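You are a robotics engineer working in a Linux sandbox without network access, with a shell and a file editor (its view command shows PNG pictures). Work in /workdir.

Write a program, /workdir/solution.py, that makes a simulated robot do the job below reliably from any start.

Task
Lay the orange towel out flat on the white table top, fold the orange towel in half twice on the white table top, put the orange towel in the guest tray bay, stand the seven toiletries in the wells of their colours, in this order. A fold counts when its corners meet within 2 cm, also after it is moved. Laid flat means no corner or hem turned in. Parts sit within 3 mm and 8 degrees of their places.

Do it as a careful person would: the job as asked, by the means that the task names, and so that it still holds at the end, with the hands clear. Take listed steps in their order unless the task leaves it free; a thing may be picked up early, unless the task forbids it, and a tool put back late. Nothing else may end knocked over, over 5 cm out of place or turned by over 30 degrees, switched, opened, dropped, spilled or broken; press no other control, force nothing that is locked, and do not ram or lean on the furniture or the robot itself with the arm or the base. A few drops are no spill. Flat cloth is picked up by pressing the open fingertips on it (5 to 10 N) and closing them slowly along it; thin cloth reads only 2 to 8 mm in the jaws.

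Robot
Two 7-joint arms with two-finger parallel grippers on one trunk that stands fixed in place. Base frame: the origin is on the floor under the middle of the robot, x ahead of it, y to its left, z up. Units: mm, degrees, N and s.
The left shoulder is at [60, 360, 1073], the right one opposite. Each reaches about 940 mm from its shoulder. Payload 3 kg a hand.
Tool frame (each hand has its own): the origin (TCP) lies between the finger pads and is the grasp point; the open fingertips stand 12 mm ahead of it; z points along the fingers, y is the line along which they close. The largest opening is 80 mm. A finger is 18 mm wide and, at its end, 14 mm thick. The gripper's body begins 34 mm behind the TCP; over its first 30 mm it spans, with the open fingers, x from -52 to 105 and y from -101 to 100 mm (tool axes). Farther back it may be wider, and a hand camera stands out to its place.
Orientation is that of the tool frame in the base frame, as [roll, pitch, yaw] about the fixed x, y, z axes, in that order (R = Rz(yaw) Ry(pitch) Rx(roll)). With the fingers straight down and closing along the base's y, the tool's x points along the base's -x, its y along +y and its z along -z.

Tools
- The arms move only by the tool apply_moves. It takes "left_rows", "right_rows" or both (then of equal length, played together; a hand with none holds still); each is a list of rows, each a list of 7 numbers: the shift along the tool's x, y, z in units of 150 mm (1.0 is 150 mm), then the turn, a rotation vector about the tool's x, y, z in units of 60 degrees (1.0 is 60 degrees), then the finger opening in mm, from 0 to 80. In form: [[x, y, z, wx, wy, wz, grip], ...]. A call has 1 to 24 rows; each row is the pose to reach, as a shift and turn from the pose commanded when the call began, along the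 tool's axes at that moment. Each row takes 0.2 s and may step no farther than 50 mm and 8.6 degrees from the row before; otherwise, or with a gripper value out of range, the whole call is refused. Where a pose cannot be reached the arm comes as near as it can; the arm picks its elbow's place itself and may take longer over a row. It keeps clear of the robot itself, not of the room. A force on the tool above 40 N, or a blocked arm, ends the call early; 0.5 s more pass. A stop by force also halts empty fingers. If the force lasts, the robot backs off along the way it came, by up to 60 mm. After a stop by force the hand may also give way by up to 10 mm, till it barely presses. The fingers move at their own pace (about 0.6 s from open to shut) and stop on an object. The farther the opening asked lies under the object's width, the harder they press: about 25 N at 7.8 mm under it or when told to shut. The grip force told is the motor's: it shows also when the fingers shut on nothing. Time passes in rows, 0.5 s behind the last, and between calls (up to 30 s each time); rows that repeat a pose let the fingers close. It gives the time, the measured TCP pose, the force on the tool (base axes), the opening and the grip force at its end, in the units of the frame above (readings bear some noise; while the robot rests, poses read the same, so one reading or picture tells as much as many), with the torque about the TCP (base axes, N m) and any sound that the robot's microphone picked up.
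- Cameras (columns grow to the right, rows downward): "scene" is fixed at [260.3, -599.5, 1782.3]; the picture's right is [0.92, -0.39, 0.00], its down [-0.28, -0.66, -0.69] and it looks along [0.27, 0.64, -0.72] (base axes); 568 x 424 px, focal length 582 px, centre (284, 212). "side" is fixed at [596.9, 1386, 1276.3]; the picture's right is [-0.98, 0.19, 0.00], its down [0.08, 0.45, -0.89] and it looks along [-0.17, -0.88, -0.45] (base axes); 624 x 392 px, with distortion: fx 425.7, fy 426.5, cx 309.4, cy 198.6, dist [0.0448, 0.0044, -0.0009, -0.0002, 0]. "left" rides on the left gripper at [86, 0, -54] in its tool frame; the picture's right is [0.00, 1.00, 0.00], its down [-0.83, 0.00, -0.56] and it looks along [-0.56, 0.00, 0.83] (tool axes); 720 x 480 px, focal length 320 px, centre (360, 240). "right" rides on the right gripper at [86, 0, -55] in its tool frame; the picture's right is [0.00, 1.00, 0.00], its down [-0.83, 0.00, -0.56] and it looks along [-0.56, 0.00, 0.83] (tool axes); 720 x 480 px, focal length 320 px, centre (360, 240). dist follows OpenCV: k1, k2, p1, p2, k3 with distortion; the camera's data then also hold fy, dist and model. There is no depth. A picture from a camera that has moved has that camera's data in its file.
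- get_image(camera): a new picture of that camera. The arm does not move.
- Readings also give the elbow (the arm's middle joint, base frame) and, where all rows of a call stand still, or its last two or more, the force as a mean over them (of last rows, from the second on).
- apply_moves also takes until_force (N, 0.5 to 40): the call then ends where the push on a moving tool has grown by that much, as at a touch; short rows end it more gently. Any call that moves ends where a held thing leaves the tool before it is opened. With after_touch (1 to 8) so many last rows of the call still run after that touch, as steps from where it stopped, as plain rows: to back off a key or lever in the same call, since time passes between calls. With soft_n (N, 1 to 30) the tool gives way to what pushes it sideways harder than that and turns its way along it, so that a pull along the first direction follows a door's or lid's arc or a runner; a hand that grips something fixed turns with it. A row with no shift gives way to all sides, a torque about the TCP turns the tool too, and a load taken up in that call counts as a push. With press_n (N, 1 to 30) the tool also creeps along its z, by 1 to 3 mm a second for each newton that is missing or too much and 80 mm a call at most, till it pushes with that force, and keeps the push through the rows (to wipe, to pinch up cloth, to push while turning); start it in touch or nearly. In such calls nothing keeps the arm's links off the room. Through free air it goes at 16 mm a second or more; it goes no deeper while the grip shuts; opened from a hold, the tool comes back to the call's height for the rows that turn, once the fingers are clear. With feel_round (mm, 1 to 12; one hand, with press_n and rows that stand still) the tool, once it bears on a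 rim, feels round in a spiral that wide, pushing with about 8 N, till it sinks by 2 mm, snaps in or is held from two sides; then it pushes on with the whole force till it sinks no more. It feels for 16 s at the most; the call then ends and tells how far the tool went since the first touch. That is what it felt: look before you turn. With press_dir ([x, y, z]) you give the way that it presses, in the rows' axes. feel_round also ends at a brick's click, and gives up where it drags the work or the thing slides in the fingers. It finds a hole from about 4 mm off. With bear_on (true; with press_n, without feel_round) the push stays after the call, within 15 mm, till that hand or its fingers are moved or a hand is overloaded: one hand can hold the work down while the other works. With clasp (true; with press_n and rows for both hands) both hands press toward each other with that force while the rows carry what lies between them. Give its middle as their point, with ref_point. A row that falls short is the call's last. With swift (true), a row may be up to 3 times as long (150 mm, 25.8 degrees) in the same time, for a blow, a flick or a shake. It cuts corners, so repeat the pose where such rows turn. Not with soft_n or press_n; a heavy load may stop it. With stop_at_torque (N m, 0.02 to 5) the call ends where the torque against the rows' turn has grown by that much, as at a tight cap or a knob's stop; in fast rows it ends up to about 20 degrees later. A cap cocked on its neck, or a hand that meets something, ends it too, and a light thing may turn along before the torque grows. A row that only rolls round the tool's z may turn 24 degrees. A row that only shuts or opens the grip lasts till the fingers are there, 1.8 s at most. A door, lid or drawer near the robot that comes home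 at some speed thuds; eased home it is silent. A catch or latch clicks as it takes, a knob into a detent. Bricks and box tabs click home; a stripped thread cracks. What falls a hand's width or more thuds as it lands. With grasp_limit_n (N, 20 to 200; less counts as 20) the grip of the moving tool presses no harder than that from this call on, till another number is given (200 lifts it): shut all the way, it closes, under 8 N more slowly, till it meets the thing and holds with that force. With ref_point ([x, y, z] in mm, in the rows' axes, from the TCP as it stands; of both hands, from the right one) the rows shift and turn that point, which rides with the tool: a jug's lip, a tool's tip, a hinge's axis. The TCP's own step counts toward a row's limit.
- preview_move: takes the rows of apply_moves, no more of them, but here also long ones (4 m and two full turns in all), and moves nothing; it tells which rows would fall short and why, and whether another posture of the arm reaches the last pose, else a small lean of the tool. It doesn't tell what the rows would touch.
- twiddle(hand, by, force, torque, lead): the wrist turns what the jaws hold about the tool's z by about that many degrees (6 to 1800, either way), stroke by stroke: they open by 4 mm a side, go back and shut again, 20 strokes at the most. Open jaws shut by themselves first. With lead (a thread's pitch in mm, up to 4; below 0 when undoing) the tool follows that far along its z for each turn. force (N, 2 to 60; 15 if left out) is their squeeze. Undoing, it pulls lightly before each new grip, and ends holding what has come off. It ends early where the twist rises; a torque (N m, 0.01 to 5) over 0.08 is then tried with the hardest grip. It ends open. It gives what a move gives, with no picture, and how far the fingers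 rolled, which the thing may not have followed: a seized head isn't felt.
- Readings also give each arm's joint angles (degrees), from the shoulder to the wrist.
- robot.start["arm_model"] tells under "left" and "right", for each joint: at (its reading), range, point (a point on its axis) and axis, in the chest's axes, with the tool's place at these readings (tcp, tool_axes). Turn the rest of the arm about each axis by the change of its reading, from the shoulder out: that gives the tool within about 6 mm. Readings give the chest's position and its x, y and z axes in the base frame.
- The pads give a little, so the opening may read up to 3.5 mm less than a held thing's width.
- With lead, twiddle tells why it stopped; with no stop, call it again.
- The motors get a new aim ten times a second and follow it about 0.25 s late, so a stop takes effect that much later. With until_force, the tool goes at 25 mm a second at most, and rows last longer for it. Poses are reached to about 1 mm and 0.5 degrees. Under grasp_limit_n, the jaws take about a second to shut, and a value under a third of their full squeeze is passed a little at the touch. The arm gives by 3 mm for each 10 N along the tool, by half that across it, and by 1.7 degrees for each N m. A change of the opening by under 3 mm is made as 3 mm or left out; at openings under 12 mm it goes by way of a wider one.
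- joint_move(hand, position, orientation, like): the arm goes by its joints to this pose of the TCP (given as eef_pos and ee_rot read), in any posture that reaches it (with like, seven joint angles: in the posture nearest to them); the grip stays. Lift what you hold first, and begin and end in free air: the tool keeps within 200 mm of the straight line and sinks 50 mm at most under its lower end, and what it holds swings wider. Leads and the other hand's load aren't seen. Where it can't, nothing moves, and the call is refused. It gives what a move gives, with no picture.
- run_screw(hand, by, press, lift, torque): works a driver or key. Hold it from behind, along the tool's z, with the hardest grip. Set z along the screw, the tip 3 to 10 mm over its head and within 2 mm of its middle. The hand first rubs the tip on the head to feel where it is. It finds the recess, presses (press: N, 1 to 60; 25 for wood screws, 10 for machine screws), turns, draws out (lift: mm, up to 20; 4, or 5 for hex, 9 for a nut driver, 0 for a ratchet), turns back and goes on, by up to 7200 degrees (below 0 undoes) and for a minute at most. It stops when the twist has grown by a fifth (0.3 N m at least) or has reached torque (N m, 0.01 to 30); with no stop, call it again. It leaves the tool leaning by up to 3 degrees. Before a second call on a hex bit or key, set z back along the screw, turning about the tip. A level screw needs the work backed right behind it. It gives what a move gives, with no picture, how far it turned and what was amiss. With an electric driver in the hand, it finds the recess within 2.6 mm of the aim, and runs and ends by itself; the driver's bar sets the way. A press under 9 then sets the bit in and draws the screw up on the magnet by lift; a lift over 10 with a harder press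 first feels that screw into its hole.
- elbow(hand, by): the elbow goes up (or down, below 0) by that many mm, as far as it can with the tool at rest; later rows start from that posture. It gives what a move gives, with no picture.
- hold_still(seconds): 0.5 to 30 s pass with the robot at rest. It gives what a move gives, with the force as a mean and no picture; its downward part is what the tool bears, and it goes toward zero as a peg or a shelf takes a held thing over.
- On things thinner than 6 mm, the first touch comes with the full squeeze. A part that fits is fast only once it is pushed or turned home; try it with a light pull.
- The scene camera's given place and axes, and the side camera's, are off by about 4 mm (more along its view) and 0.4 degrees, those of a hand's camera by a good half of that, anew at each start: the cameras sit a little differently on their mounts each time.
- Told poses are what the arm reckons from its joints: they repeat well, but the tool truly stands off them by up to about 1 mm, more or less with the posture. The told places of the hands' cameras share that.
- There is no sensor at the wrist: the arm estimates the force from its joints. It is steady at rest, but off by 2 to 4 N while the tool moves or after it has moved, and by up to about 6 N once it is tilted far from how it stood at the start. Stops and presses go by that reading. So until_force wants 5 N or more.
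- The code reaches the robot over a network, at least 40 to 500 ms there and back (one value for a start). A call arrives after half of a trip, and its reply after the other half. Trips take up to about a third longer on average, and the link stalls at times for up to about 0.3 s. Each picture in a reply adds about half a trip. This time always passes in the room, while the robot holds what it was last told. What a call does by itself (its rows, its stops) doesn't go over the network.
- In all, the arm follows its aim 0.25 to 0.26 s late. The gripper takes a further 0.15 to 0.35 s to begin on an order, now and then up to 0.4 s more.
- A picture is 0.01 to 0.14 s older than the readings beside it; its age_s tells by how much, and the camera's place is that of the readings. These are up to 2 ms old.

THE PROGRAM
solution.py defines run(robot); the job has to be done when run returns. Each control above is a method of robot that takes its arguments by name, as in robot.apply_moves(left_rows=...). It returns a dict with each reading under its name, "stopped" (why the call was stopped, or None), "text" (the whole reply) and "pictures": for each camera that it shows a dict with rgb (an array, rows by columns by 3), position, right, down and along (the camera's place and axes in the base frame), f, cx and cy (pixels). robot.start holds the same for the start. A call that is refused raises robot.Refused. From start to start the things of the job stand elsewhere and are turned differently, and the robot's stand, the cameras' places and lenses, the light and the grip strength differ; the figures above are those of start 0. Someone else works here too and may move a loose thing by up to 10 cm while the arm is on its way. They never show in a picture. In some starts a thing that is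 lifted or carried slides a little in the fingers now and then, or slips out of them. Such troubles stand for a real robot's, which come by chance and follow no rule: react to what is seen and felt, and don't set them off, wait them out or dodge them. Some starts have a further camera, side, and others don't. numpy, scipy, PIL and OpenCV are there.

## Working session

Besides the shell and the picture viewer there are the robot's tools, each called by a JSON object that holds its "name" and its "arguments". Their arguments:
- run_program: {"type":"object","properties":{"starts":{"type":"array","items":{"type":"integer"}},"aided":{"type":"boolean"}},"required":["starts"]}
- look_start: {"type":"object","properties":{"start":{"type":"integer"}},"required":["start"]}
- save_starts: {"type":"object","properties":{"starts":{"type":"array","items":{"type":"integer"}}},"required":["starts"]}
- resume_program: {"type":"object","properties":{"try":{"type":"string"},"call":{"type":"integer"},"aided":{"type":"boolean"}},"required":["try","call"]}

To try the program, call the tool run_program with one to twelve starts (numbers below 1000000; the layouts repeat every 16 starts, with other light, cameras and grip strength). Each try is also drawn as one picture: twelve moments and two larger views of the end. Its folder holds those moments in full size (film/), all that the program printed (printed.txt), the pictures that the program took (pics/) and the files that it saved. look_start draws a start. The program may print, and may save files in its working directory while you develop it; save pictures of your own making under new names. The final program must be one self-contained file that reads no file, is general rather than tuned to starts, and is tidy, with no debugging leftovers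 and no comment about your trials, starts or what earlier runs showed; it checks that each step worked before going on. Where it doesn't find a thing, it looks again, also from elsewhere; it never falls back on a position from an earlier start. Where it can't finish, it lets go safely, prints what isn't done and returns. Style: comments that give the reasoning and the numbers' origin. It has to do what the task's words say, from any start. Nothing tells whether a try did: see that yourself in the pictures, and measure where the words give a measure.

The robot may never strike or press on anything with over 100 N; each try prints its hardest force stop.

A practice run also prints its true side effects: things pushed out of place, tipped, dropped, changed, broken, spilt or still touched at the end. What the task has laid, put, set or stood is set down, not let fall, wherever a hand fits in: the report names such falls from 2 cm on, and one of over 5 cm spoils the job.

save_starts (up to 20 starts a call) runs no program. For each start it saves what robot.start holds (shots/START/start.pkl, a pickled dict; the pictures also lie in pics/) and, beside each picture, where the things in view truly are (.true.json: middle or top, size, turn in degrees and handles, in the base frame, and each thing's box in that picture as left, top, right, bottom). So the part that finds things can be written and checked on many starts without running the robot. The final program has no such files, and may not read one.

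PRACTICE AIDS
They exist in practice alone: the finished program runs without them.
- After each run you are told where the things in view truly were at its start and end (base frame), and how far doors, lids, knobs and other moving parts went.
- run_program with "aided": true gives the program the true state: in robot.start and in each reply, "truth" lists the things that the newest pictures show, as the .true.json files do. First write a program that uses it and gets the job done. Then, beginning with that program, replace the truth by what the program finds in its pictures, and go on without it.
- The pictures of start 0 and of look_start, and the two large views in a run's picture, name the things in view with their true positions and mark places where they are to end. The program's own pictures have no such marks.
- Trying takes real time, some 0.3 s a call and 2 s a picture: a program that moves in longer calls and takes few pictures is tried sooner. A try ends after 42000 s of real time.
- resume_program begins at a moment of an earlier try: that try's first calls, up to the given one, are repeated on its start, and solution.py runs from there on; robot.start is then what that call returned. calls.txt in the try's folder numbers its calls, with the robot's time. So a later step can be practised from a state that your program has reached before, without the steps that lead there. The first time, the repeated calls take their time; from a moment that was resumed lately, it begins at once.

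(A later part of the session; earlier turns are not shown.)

View /tmp/v.png

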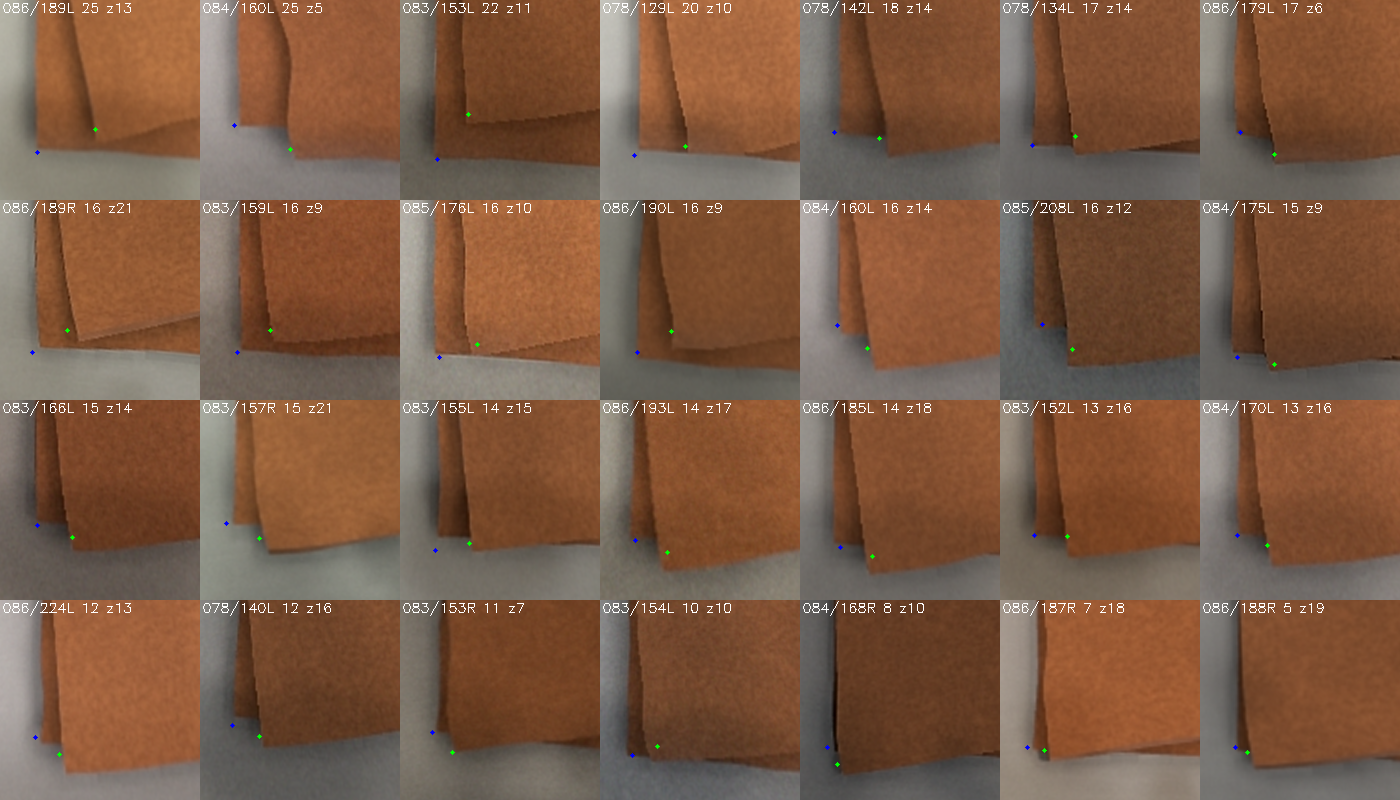

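```bash
cd /workdir && wc -l p/*.py && cat p/f_towel.py
```

```text
   351 p/a_arms.py
   397 p/b_see.py
   196 p/c_room.py
    70 p/d_outline.py
   489 p/e_bottles.py
   573 p/f_towel.py
     8 p/t_bottles.py
    45 p/t_carry.py
    39 p/t_dev.py
    10 p/t_flat.py
    15 p/t_fold2.py
    21 p/t_full.py
    34 p/t_knock.py
     8 p/t_lying.py
    19 p/t_probe.py
    16 p/t_rel.py
    19 p/t_survey.py
    21 p/t_towel.py
  2331 total

# ---------------------------------------------------------------- laying out and folding the towel

LEAST_GAP = 2.3     # one layer reads about 4 between the fingers; under this they hold nothing
FOUR_LAYERS = 10.6  # four layers read 11 to 13, three read 8 to 10
INSET = 22.         # of a pinch from its corner, so that a whole finger's width is on the cloth with some to spare
HEM_SPAN = LENGTH - 2 * INSET - 3           # between two pinches on a long hem that is straight but not taut
TRAY_ROOM = 30.     # between towel and tray, for the finger that scoops the packet up
HEM_TURNS = (0, -10, 15, 30, 45, 65, 90)    # of a pinch away from square to its hem, if the wrist needs that

# How an end of the folded towel is scooped up: `offset` from the side that has the towel's own corners, `bite` from
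# the end (deep enough for a layer that ends short), the stack's height under a fingertip, and how far both
# fingers are pushed down. The arm gives by 3 for 10 N, the most with which cloth is to be pressed.
Scoop = collections.namedtuple('Scoop', 'layers offset bite step push')
STRIP, PACKET = Scoop(2, 55, 42, 5.5, 3), Scoop(4, 53, 60, 12.5, 3.5)


def directions(corners):
    """Unit vectors along the towel, to the left, and across it, away from the robot."""
    along = unit(corners[2] + corners[3] - corners[0] - corners[1])
    return along, -normal(along)


class Folder:
    """Lays the towel out, folds it and puts it in the bay.

    The heap is opened step by step. Dragged by one corner, the towel becomes a kite, which shows the
    opposite corner or a long hem. Hung from its diagonal and laid down, it always has a long hem on
    top. Hung from a long hem and laid down, it is flat, or will be after a second pass.
    """

    def __init__(self, room, stocker):
        self.room, self.arms, self.stocker = room, room.arms, stocker
        self.centre = np.array([room.near + 210, room.tray.outline()[:, 1].max() + 310])     # where to look for it
        self.used = []          # places where a pinch failed, or where the fingers last let go

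    # ---- looking

    def look(self, hand='left', height=430, layers=1):
        """The outline of the whole towel from straight above; the slight pitch keeps the fingers out of the way."""
        room, outline = self.room, None
        for shift in ((0, 0), (0, 0), (0, 0), (0, -250), (150, 250), (0, -600)):
            spot = self.centre + (0 if outline else np.array(shift))
            hand = hand if spot[1] > -120 else 'right'
            with contextlib.suppress(Trouble):
                outline = Outline(self.arms.look(hand, spot, height, 8), room, TABLE + LAYER * layers)
                self.centre, height = outline.centre, min(height + 50, 520)
                if outline.whole and norm(outline.centre - spot) < 110:
                    break
        if outline is None:
            raise Trouble('the towel was not found')
        # A heap is up to 85 high, and its height goes with how little of the table it covers.
        room.cloth = raised(outline.points[::401], TABLE + np.clip(24 / (outline.area * layers), 20, 85))
        show(outline)
        return outline

    def find_corners(self, picture, expected, layers=1):
        """Where these corners are in a close picture; None if one of them is missing."""
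        outline = Outline(picture, self.room, TABLE + LAYER * layers)
        show(outline, expected)
        points = [corner.point for corner in outline.corners if abs(corner.angle - 90) < 30]
        found = np.array([min(points, key=lambda point: norm(point - place), default=place + 99) for place in expected])
        log('   corner', expected, found - expected)
        return found if np.linalg.norm(found - expected, axis=1).max() < 32 else None

    def confirm(self, picture, expected, layers=1):
        found = self.find_corners(picture, expected, layers)
        if found is None:
            raise Trouble('the towel is not where it was')
        return found

    def find_end(self, picture, end, inward, layers):
        """The two corners of an end of the folded towel, from a close picture.

        The layers seldom end exactly together, so a line is fitted to the outermost of them. On the side with
        the towel's own corners, an upper one may stick out; the bottom layer's hem shows just behind it.
        """
        outline = Outline(picture, self.room, TABLE + LAYER * layers)
        frame = np.array([unit(end[1] - end[0]), inward])
        u, v = np.linalg.solve(frame.T, (outline.contour - end.mean(0)).T)
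        hem = (np.abs(u) < 50) & (np.abs(v) < 35)
        if hem.sum() > 90:
            line = np.polyfit(u[hem], v[hem], 1)
            flanks = np.abs(v - line[1] - 42) < 20
            far = u[flanks & (u > u[flanks].max(initial=0) - 20) & ~outline.at(outline.unseen, outline.contour)]
            if len(far) > 5 and abs(np.ptp(u[flanks]) - WIDTH / 2) < 25:
                sides = u[flanks].min(), np.percentile(far, 20)
                found = end.mean(0) + [[u, np.polyval(line, u)] for u in sides] @ frame
                show(outline, found)
                log('   end', found.round().tolist(), (found - end).round().tolist())
                return found
        raise Trouble('the towel is not where it was')

    @staticmethod
    def rectangle(outline, width, length, slack, skew):
        """The outline's corners, anticlockwise from the near right one, if it is a rectangle of this size.

        A turned-in corner would be blunt or double, and a turned-in hem would make the sides short.
        """
        points = np.array([corner.point for corner in outline.corners
                           if abs(corner.angle - 90) < skew and corner.bend < skew / 4])
        if len(points) != 4:
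            return None
        points = np.roll(points, -np.argmin(points.sum(1)), axis=0)
        sides = np.linalg.norm(np.roll(points, -1, axis=0) - points, axis=1)
        log('   sides', sides, 'area', outline.area)
        spare = outline.area * WIDTH * LENGTH - width * length
        return points if np.abs(sides - [width, length] * 2).max() < slack and abs(spare) < slack * length else None

    # ---- the place of work

    def clear_site(self):
        """Chooses where to lay the towel out: within both arms' reach, and with the fewest bottles to move aside."""
        room = self.room

        def in_the_way(site):
            return [name for name, (foot, _) in room.loose.items() if room.crowds(foot[:2], site)]

        def cost(site):
            far_right = stretch('right', pitched([*site + [WIDTH - 12, INSET], TABLE + 15], 90, 0, 0))
            near_left = stretch('left', pitched([*site + [12, LENGTH - INSET], TABLE + 15], -90, 0, 0))
            return (max(far_right - 695, 0) + 8 * max(262 - near_left, 0) + 30 * len(in_the_way(site))
                    + norm(site - [room.near + 65, room.left - 85 - LENGTH]) / 20)

        room.site = min(grid(room.near + np.arange(35, 200, 10), np.arange(
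            room.tray.outline()[:, 1].max() + TRAY_ROOM + 12, room.left - 35 - LENGTH, 10), 0)[..., :2].reshape(-1, 2), key=cost)
        log('site', room.site, in_the_way(room.site))
        for _ in range(6):
            if not in_the_way(room.site):
                return
            try:
                if self.stocker.shift(in_the_way(room.site)):
                    continue
            except Trouble as trouble:
                log('TROUBLE', trouble)
                self.stocker.recover()
            room.scan()

    # ---- pinching

    def pinch_pose(self, hand, corner, hem, inward, turns=(0,)):
        """(cost, pose) for a pinch across the hem that runs from a corner, or turned by one of `turns`.

        One finger lands on the cloth and the other just outside it, where it pushes the hem up. This is
        surer than a pinch on the cloth alone, over which the fingers may slide.
        """
        room, best, opening = self.room, (np.inf, None), 50
        across = normal(hem) * np.sign(normal(hem) @ inward)
        point, obstacles = corner + INSET * hem + (opening / 2 - 13) * across, room.obstacles(cloth=False)
        if point[0] < room.near + 18 or point[1] > room.left - 18:
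            return best
        for turn, pitch in itertools.product(turns, (0, -10, 8, -20, -30, -40)):
            cost = abs(wrap(2 * turn)) / 16 + abs(turn) / 60 + abs(pitch) / 8
            yaw = wrap(bearing(hem) + turn * np.sign(normal(hem) @ inward), middle_yaw(hand, point))
            if cost >= best[0] or abs(yaw - middle_yaw(hand, point)) > 145:
                continue
            pose = pitched([*point, room.floor(point) + .5 + LAYER], yaw, pitch, opening)
            pose[:3] -= TIP * axes(pose)[:, 2] - FINGER_WIDTH / 2 * abs(np.sin(np.radians(pitch))) * UP
            if all(in_reach(hand, lifted(pose, by)) for by in (0, 25)):
                space = room.clearance(pose, obstacles)
                if space > 5:
                    best = min(best, (cost + max(20 - space, 0) / 4, pose), key=CHEAPEST)
        return best

    def corner_pinch(self, hand, corner, turns):
        options = (self.pinch_pose(hand, corner.point, hem, corner.inward, turns) for hem in corner.sides)
        return min(options, key=CHEAPEST)

    def hover(self, poses):
        """Brings the hands over these poses, at travel height."""
        arms, ways = self.arms, {}
        for hand, pose in poses.items():
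            if len(poses) == 1:
                arms.make_room(hand, pose)
            arms.unwind(hand)
            over = lifted(pose, TRAVEL - pose[2])
            over[4:6] = over[4:6] if in_reach(hand, over) else least_lean(hand, over)
            ways[hand] = arms.withdrawn(hand) + [over, over]
        arms.move(ways)
        for hand in poses:
            arms.sync(hand)

    def pinch(self, poses):
        """Presses the fingertips on the cloth and closes them slowly along it, one hand after the other."""
        arms = self.arms
        self.used += [pose[:2] for pose in poses.values()]
        arms.move({hand: [lifted(pose, by) for by in (70, 35, 20, 14)] for hand, pose in poses.items()})
        for hand, pose in poses.items():
            closing = [dict(grip=grip) for grip in (*np.linspace(pose[6], 13, 5)[1:], 0, 0)]
            # The way ends 1 over the bare table, on which pressed fingers would judder.
            arms.go(hand, lifted(pose, -2.5), step=4, until_force=6)
            if arms.measured(hand)[2] > pose[2] - 1.4:
                arms.go(hand, {}, {}, {}, press_n=7)
                arms.go(hand, *closing, press_n=7)
            else:       # astride a narrow tip
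                arms.go(hand, lifted(pose, -2.2), *closing)
            if arms.gap(hand) < LEAST_GAP:
                raise Trouble('the fingers missed the towel')

    def check_hold(self, *hands, layers=1):
        if any(self.arms.gap(hand) < LEAST_GAP * layers for hand in hands):
            raise Trouble('the towel slipped from the fingers')

    def let_go(self, *hands, opening=25):
        """Opens a little, so that the fingers don't push the cloth about, and draws them out upward."""
        poses = {hand: self.arms.pose[hand] for hand in hands}
        self.used = [pose[:2] for pose in poses.values()]
        self.arms.move({hand: [lifted(pose, by, opening) for by in (0, 25, 85)] for hand, pose in poses.items()})

    def worn(self, point):
        return any(norm(point - place) < 60 for place in self.used)

    def recover(self):
        """Lets the towel down onto the table if it is still held."""
        arms, used = self.arms, self.used
        holding = [hand for hand in HANDS if arms.pose[hand][6] < 10]
        if holding:
            with contextlib.suppress(Trouble):
                arms.move({hand: [dict(xy=np.minimum(arms.pose[hand][:2], [np.inf, self.room.left - 70]),
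                                       z=min(arms.pose[hand][2], TABLE + 45))] for hand in holding}, 30)
            self.let_go(*holding)
            self.used += used

    # ---- laying out

    def lay(self, span, way):
        """Hangs the towel between both hands and lays it down, away from the robot (way 1) or toward it (-1).

        The free edge touches down at the site's side, and the hands then sink as fast as they advance.
        """
        site = self.room.site
        start, middle = site[0] + WIDTH * (way < 0), min(site[1] + LENGTH / 2, self.room.left - span / 2 - 65)

        def sweep(marks, step):
            self.arms.move({hand: [dict(xy=(start + way * x, middle + SIDE[hand] * span / 2), z=TABLE + z,
                                        yaw=-90 * SIDE[hand]) for x, z in marks] for hand in HANDS}, step)

        # Some 280 of the towel's width hang under the pinches; the first sweep lifts that clear of the table.
        self.arms.move({hand: [dict(z=TABLE + 60)] for hand in HANDS})
        sweep([(120, 190), (-10, 320), (-40, 305)], 45)
        sweep([(-35, 282), (10, 255), (245, 50), (270, 35)], 30)
        self.let_go(*HANDS)
        self.centre = site + [WIDTH / 2, LENGTH / 2]

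    def spread(self, outline):
        """Lays the towel out from a long hem, if one can be seen and taken at both ends."""
        best = np.inf, None, None
        for left, right in itertools.permutations(outline.corners, 2):
            length, along = norm(left.point - right.point), unit(left.point - right.point)
            if not 425 < length < 515 or along[1] < .3:
                continue
            edge, inward, poses = outline.edge(right.point, left.point), left.inward + right.inward, {}
            cost = 40 * (1 - edge) + abs(length - LENGTH) / 8
            for hand, corner in zip(HANDS, (left, right)):
                effort, poses[hand] = self.pinch_pose(hand, corner.point, -SIDE[hand] * along, inward, HEM_TURNS)
                cost += effort + corner.bend + abs(corner.angle - 90) / 10 + 5 * self.worn(corner.point)
            log('   pair', left.point, right.point, 'edge', edge, 'cost', cost)
            if edge > .8 and cost < best[0]:
                best = cost, poses, np.sign(normal(along) @ inward)     # laid the way it lay, the hem falls flat
        _, poses, way = best
        if poses:
            self.hover(poses)
            self.pinch(poses)
            self.lay(min(HEM_SPAN, norm((poses['left'] - poses['right'])[:2]) + 25), way)
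        return bool(poses)

    def drag_out(self, outline):
        """Lifts the towel by the corner that stands out most, and drags it along the table into a kite."""
        arms, room = self.arms, self.room
        options = [(np.inf, None)]
        for corner in outline.corners:
< truncated lines 292-342 >
...x() - 5)][::97]
        # A folded towel has its own corners at its far side, toward the site's right edge.
        for spot in sorted(spots, key=lambda spot: .3 * abs(spot[1] - site[1]) - spot[0] + 100 * self.worn(spot)):
            pose = min((self.pinch_pose(hand, spot - INSET * hem - 12 * normal(hem), hem, normal(hem), (0, 180))
                        for hem in np.eye(2)), key=CHEAPEST)[1]
            if pose is not None:
                break
        else:
            raise Trouble('the towel cannot be reached')
        self.hover({hand: pose})
        self.pinch({hand: pose})
        start, self.centre = site + [70, 60], site + [140, 170]
        arms.go(hand, dict(z=TABLE + 250), dict(xy=(start[0], pose[1]), z=TABLE + 600, yaw=0), *[dict(xy=start)] * 4)
        self.check_hold(hand)
        arms.go(hand, dict(xy=site + [210, 280], z=TABLE + 50))
        self.let_go(hand)

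    def lay_flat(self, folded):
        """Looks and improves till the towel is flat; returns its corners. Passes that gain nothing mean a fold."""
        widest, vain = (1, 2) if folded else (0, 0)       # the most it has covered, and the passes since
        for attempt in range(14):
            try:
                outline = self.look()
                corners = self.rectangle(outline, WIDTH, LENGTH, 12, 13 + attempt / 2)
                if corners is not None and self.near_pinches(corners):
                    log('FLAT', SPY[0].truth.get('orange towel', {}).get('lies_open'))
                    return corners
                widest, vain = (outline.area, 0) if outline.area > widest + .03 else (widest, vain + 1)
                if vain > 2 and outline.area < .7:
                    self.shake_out(outline)
                    widest = 0
                elif not self.spread(outline):
                    self.open_kite(self.drag_out(outline))
            except Trouble as trouble:
                log('TROUBLE', trouble)
                self.recover()
        raise Trouble('the towel could not be laid flat')

    # ---- folding

    def near_pinches(self, corners):
        """The poses in which the hands take the flat towel's near corners, if it lies well for folding."""
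        along, across = directions(corners)
        poses = {hand: self.pinch_pose(hand, corner, -SIDE[hand] * along, across)[1]
                 for hand, corner in zip(HANDS, corners[[3, 0]])}
        off_tray = corners[:, 1].min() > self.room.tray.outline()[:, 1].max() + TRAY_ROOM
        if abs(along[0]) < .2 and off_tray and all(pose is not None for pose in poses.values()):
            return poses
        return None

    def fold_lengthwise(self, corners):
        """Both hands take the near corners over to the far ones. Returns the strip's corners."""
        arms, poses = self.arms, self.near_pinches(corners)
        along, across = directions(corners)
        self.hover(poses)
        for hand, corner in zip(HANDS, corners[[3, 0]]):
            poses[hand][:2] += self.confirm(arms.picture(hand), [corner])[0] - corner
        self.pinch(poses)
        log('   pinched', norm((poses['left'] - poses['right'])[:2]))
        goals = corners[[2, 1]] - 19 * across       # the pinches draw the towel toward them by this much
        # A taut hem springs back when it is let go, and a slack one comes down in a bow. The cloth between the
        # pinches is longer than their distance where the hem lay wavy, but shorter than on a straight hem.
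        span = (norm((poses['left'] - poses['right'])[:2]) + HEM_SPAN) / 2 - 6

        def sweep(marks, step):
            # This layer will have the shorter way round the second fold; setting it 3 to the right shares that
            # between its two ends.
            line = unit(goals[0] - goals[1])
            ends = {hand: goals.mean(0) + (span / 2 * SIDE[hand] - 3) * line for hand in HANDS}
            arms.move({hand: [dict(xy=ends[hand] + short * normal(line), z=TABLE + z, yaw=poses[hand][3])
                              for short, z in marks] for hand in HANDS}, step)
            self.check_hold(*HANDS)

        # The arc stays within the half width, so that the lying half is not pulled along.
        sweep([(270, 45), (200, 110), (140, 130), (140, 130)], 30)
        goals = np.array([self.confirm(arms.picture(hand), [goal])[0] for hand, goal in zip(HANDS, goals)])
        # Measured: the left corner falls forward by 34 when it is let go and the right one by 28, but one that is
        # held by its very edge, so that it reads under 3.7, by up to 15 less. Carrying will draw them back by 2.
        goals += np.outer(np.array([0, 5]) + [14 * max(3.7 - arms.gap(hand), 0) for hand in HANDS], across)
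        sweep([(90, 95), (42, 50), (32, 38)], 25)
        self.let_go(*HANDS)
        self.centre = goals.mean(0) - WIDTH / 4 * across
        return self.folded(self.look(height=380, layers=4), WIDTH / 2, LENGTH)

    @staticmethod
    def folded(outline, width, length):
        """The corners of the box round the folded towel, anticlockwise from the near right one."""
        points = cv2.boxPoints(cv2.minAreaRect(outline.contour.astype(np.float32))).astype(float)
        points = points[np.argsort(wrap(bearing((points - points.mean(0)).T)))]
        sides = np.linalg.norm(points[1:3] - points[:2], axis=1)
        fill = outline.area * WIDTH * LENGTH / sides.prod()
        log('   sides', sides, 'fill', fill)
        # A fold's bulge adds a few millimetres; corners that are 20 apart add that much to the box.
        if np.abs(sides - [width + 8, length + 4]).max() > 22 or fill < .85:
            raise Trouble('a fold went wrong')
        return points

    @staticmethod
    def astride(tip, inward, yaw, opening, step):
        """The pose that has one fingertip at `tip`, on the cloth, and the other one beside it and lower by `step`."""
        lean = np.degrees(np.arcsin(step / (max(opening, 36) + FINGER_THICKNESS)))
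        c, s = heading(lean)
        return np.array([*(tip[:2] - (TIP * s + opening / 2 * c) * inward), tip[2] + TIP * c - opening / 2 * s, yaw,
                         *(lean * inward), opening])

    def scoop(self, hand, end, inward, how):
        """Takes all the layers at an end of the folded towel.

        The inner finger holds the cloth down and stays where it is, so that the layers are not rubbed apart.
        The outer one slides along the table and pushes the hems up.
        """
        arms, opening, narrow = self.arms, how.bite + 16, 5 * how.layers

        def pose(opening):
            tip = end[1] + how.offset * unit(end[0] - end[1]) + how.bite * inward
            yaw = wrap(2 * bearing(normal(inward))) / 2
            return self.astride(raised(tip, TABLE + how.step - how.push), inward, yaw, opening, how.step)

        self.hover({hand: pose(opening)})
        end = self.find_end(arms.picture(hand), end, inward, how.layers + 1)
        arms.go(hand, *[lifted(pose(opening), by + how.push) for by in (73, 38, 18, 10, 6, 4)])     # ever more slowly
        for _ in range(3):      # the finger may catch on the table; the hand then backs off a little and can go on
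            with contextlib.suppress(Trouble):
                gap = min(arms.gap(hand), opening)
                arms.go(hand, *[lifted(pose(gap), by) for by in np.linspace(how.push + 2, 0, 4)],
                        *map(pose, np.arange(gap - 4, narrow, -4)))
                break
        arms.go(hand, *[lifted(pose(narrow), 0, 0)] * 3)
        self.check_hold(hand, layers=how.layers)

    def set_down(self, hand, tip, inward, opening, step):
        """The reverse of scooping: one finger stays on the cloth while the other one lets the hems down."""
        arms, yaw = self.arms, self.arms.pose[hand][3]
        arms.go(hand, lifted(self.astride(tip, inward, yaw, arms.gap(hand), step), 0, 0), step=20)
        grips = np.linspace(arms.gap(hand) + 8, opening, 6)
        arms.go(hand, *[self.astride(tip, inward, yaw, grip, step) for grip in grips])
        self.let_go(hand, opening=opening)

    def fold_across(self, corners):
        """The left hand takes the strip's left end over to its right end. Returns the packet's corners."""
        arms, (along, across) = self.arms, directions(corners)
        self.scoop('left', corners[[3, 2]], -along, STRIP)
        start = arms.pose['left'][:2]
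        arms.go('left', dict(xy=start - 15 * along, z=TABLE + 50), dict(xy=start - 105 * along, z=TABLE + 145), step=30)
        end = self.find_end(arms.look('right', corners[:2].mean(0), 250, 8), corners[:2], along, 3)
        arms.go('right', dict(xy=end[0] - 320 * along, z=TABLE + 250))
        # The towel's own corners are all on the far side, so that is where the ends have to meet.
        # The hems come down 2 to 3 short of where the finger puts them, both ways. Along the towel they are left
        # short, since the bottom layer will fall back by about 6 when the packet is laid in the bay.
        goal = end[1] - (STRIP.offset - 3) * across + STRIP.bite * along
        arc = (185, 175), (75, 115), (8, 50)        # within half the length, so that the lying half stays put
        arms.go('left', *[dict(xy=goal + short * along, z=TABLE + z) for short, z in arc], step=30)
        self.check_hold('left', layers=2)
        self.set_down('left', raised(goal, TABLE + 22), along, STRIP.bite + 16, 3)      # just over four loose layers
        self.centre = end.mean(0) + LENGTH / 4 * along
        return self.folded(self.look('right', 300, 6), WIDTH / 2, LENGTH / 2)

    # ---- the bay

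    def carry(self, corners):
        """Takes the packet by its open end, which keeps its corners together, and lays it in the bay."""
        arms, room, inward = self.arms, self.room, directions(corners)[0]
        room.find_tray()
        self.scoop('right', corners[:2], inward, PACKET)
        here = arms.pose['right'][:2]
        # The packet is 240 long, some 200 of which hang under the fingers.
        arms.go('right', dict(xy=here + 10 * inward, z=TABLE + 60, lean=15 * inward),
                dict(xy=here + 50 * inward, z=TABLE + 140, lean=10 * inward),
                dict(xy=here + 90 * inward, z=TABLE + 260), step=30)
        out = heading(room.tray.angle) * np.sign(heading(room.tray.angle)[0])
        self.centre = room.tray.point(Tray.BAY)

        def over_bay(beyond, left):
            return self.centre + beyond * out + left * normal(out)

        # The way leads along the table's near side, where no bottles stand.
        entry = over_bay(-100, -6)
        arms.go('right', dict(xy=(entry[0], here[1]), z=TABLE + 270, yaw=bearing(out) + 90), dict(xy=entry), step=30)
        # The fold touches down just inside the bay's near end; the hand then sinks about as fast as it advances.
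        # Held off its middle, the packet hangs some 30 to the left, so the hand makes up for that on its way down.
        descent = (-140, -6, 225), (-100, -6, 185), (18, 18, 95), (40, 23, 75)
        arms.go('right', *[dict(xy=over_bay(x, y), z=TABLE + z) for x, y, z in descent], step=20)
        whole = arms.gap('right') > FOUR_LAYERS
        # The corners hang some 25 under the fingers; touching down before the hems have unrolled would curl them.
        self.set_down('right', raised(over_bay(54, 23), Tray.FLOOR + 56), -out, PACKET.bite + 8, 0)
        if not whole:
            raise Trouble('a layer slipped from the fingers')

    def check_packet(self, most_apart):
        """The packet has to lie inside the bay, with its corners together."""
        outline = self.look('right', 300, 7)
        box = self.folded(outline, LENGTH / 2, WIDTH / 2)
        left, out = directions(box)
        if np.max(np.abs(self.room.tray.local(outline.contour) - Tray.BAY) - Tray.BAY_HALF) > 8:
            raise Trouble('the towel lies on the rim of the bay')
        # The crease's bulge adds 4 to the open end; a corner 20 out of line, or tucked under, changes it by over 10.
        width = np.ptp(outline.contour[(box[2] - outline.contour) @ out < 30] @ left)
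        # Corners that have come apart leave a notch in the outline, as far from the box's corner as they are apart.
        angles = outline.angles(5)
        notches = outline.contour[(angles > 212) & (angles == ndimage.maximum_filter1d(angles, 9, mode='wrap'))]
        notches = np.linalg.norm(notches - box[2], axis=1)
        # From above, the top layer may hide those that end short. From the side, their corners show as stairs.
        side_view = self.arms.look('right', box[2] + 145 * left, 175, 42, bearing(-left))
        stairs = Outline(side_view, self.room, Tray.FLOOR + LAYER).contour
        stairs = stairs[np.argsort(np.linalg.norm(stairs - box[2], axis=1))[:110]]
        lowest, longest = (stairs[np.argmax(stairs @ way)] for way in (left + .3 * out, out + .3 * left))
        apart = norm(longest + 10 * left - lowest)      # lying higher, the longest layer seems 10 farther off
        log('   over rim', (np.abs(self.room.tray.local(outline.contour) - Tray.BAY) - Tray.BAY_HALF).max(0), 'width', width, 'apart', apart, 'notch', max([0] + [n for n in notches if n < 45]))
        if abs(width - WIDTH / 2 - 4) > 10 or apart > most_apart or np.any((notches > 17) & (notches < 45)):
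            raise Trouble('the corners have come apart')

    def run(self):
        """A fold can't be mended, so after any mishap the towel is laid out anew."""
        for attempt in range(6):
            try:
                self.look()
                self.clear_site()
                self.carry(self.fold_across(self.fold_lengthwise(self.lay_flat(folded=attempt > 0))))
                # Of the 20 allowed, 5 are kept for the pictures' error; less as the tries run out.
                self.check_packet(15 + attempt)
                self.room.site, self.room.bay_top = None, Tray.FLOOR + 6 * LAYER
                return
            except Trouble as trouble:
                print(f'Starting the towel over, since {trouble}.')
                log('TROUBLE', trouble)
                self.recover()
        raise Trouble('the towel is not lying folded in the bay')


# ---------------------------------------------------------------- the job

def run(robot):
    room = Room(Arms(robot))
    stocker = Stocker(room)
    try:
        room.survey()
        # The toiletries don't depend on the towel, so they are seen to even if it had to be given up.
        for worker in (Folder(room, stocker), stocker):
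            try:
                worker.run()
            except Trouble as trouble:
                print(f'Not done: {trouble}.')
                with contextlib.suppress(Trouble):
                    worker.recover()
    except Trouble as trouble:
        print(f'Nothing is done: {trouble}.')
    if stocker.bottle:      # parking opens the hand, high over the table
        with contextlib.suppress(Trouble):
            stocker.set_down(here=True)
    for hand in HANDS:
        with contextlib.suppress(Trouble):
            room.arms.park(hand)
```

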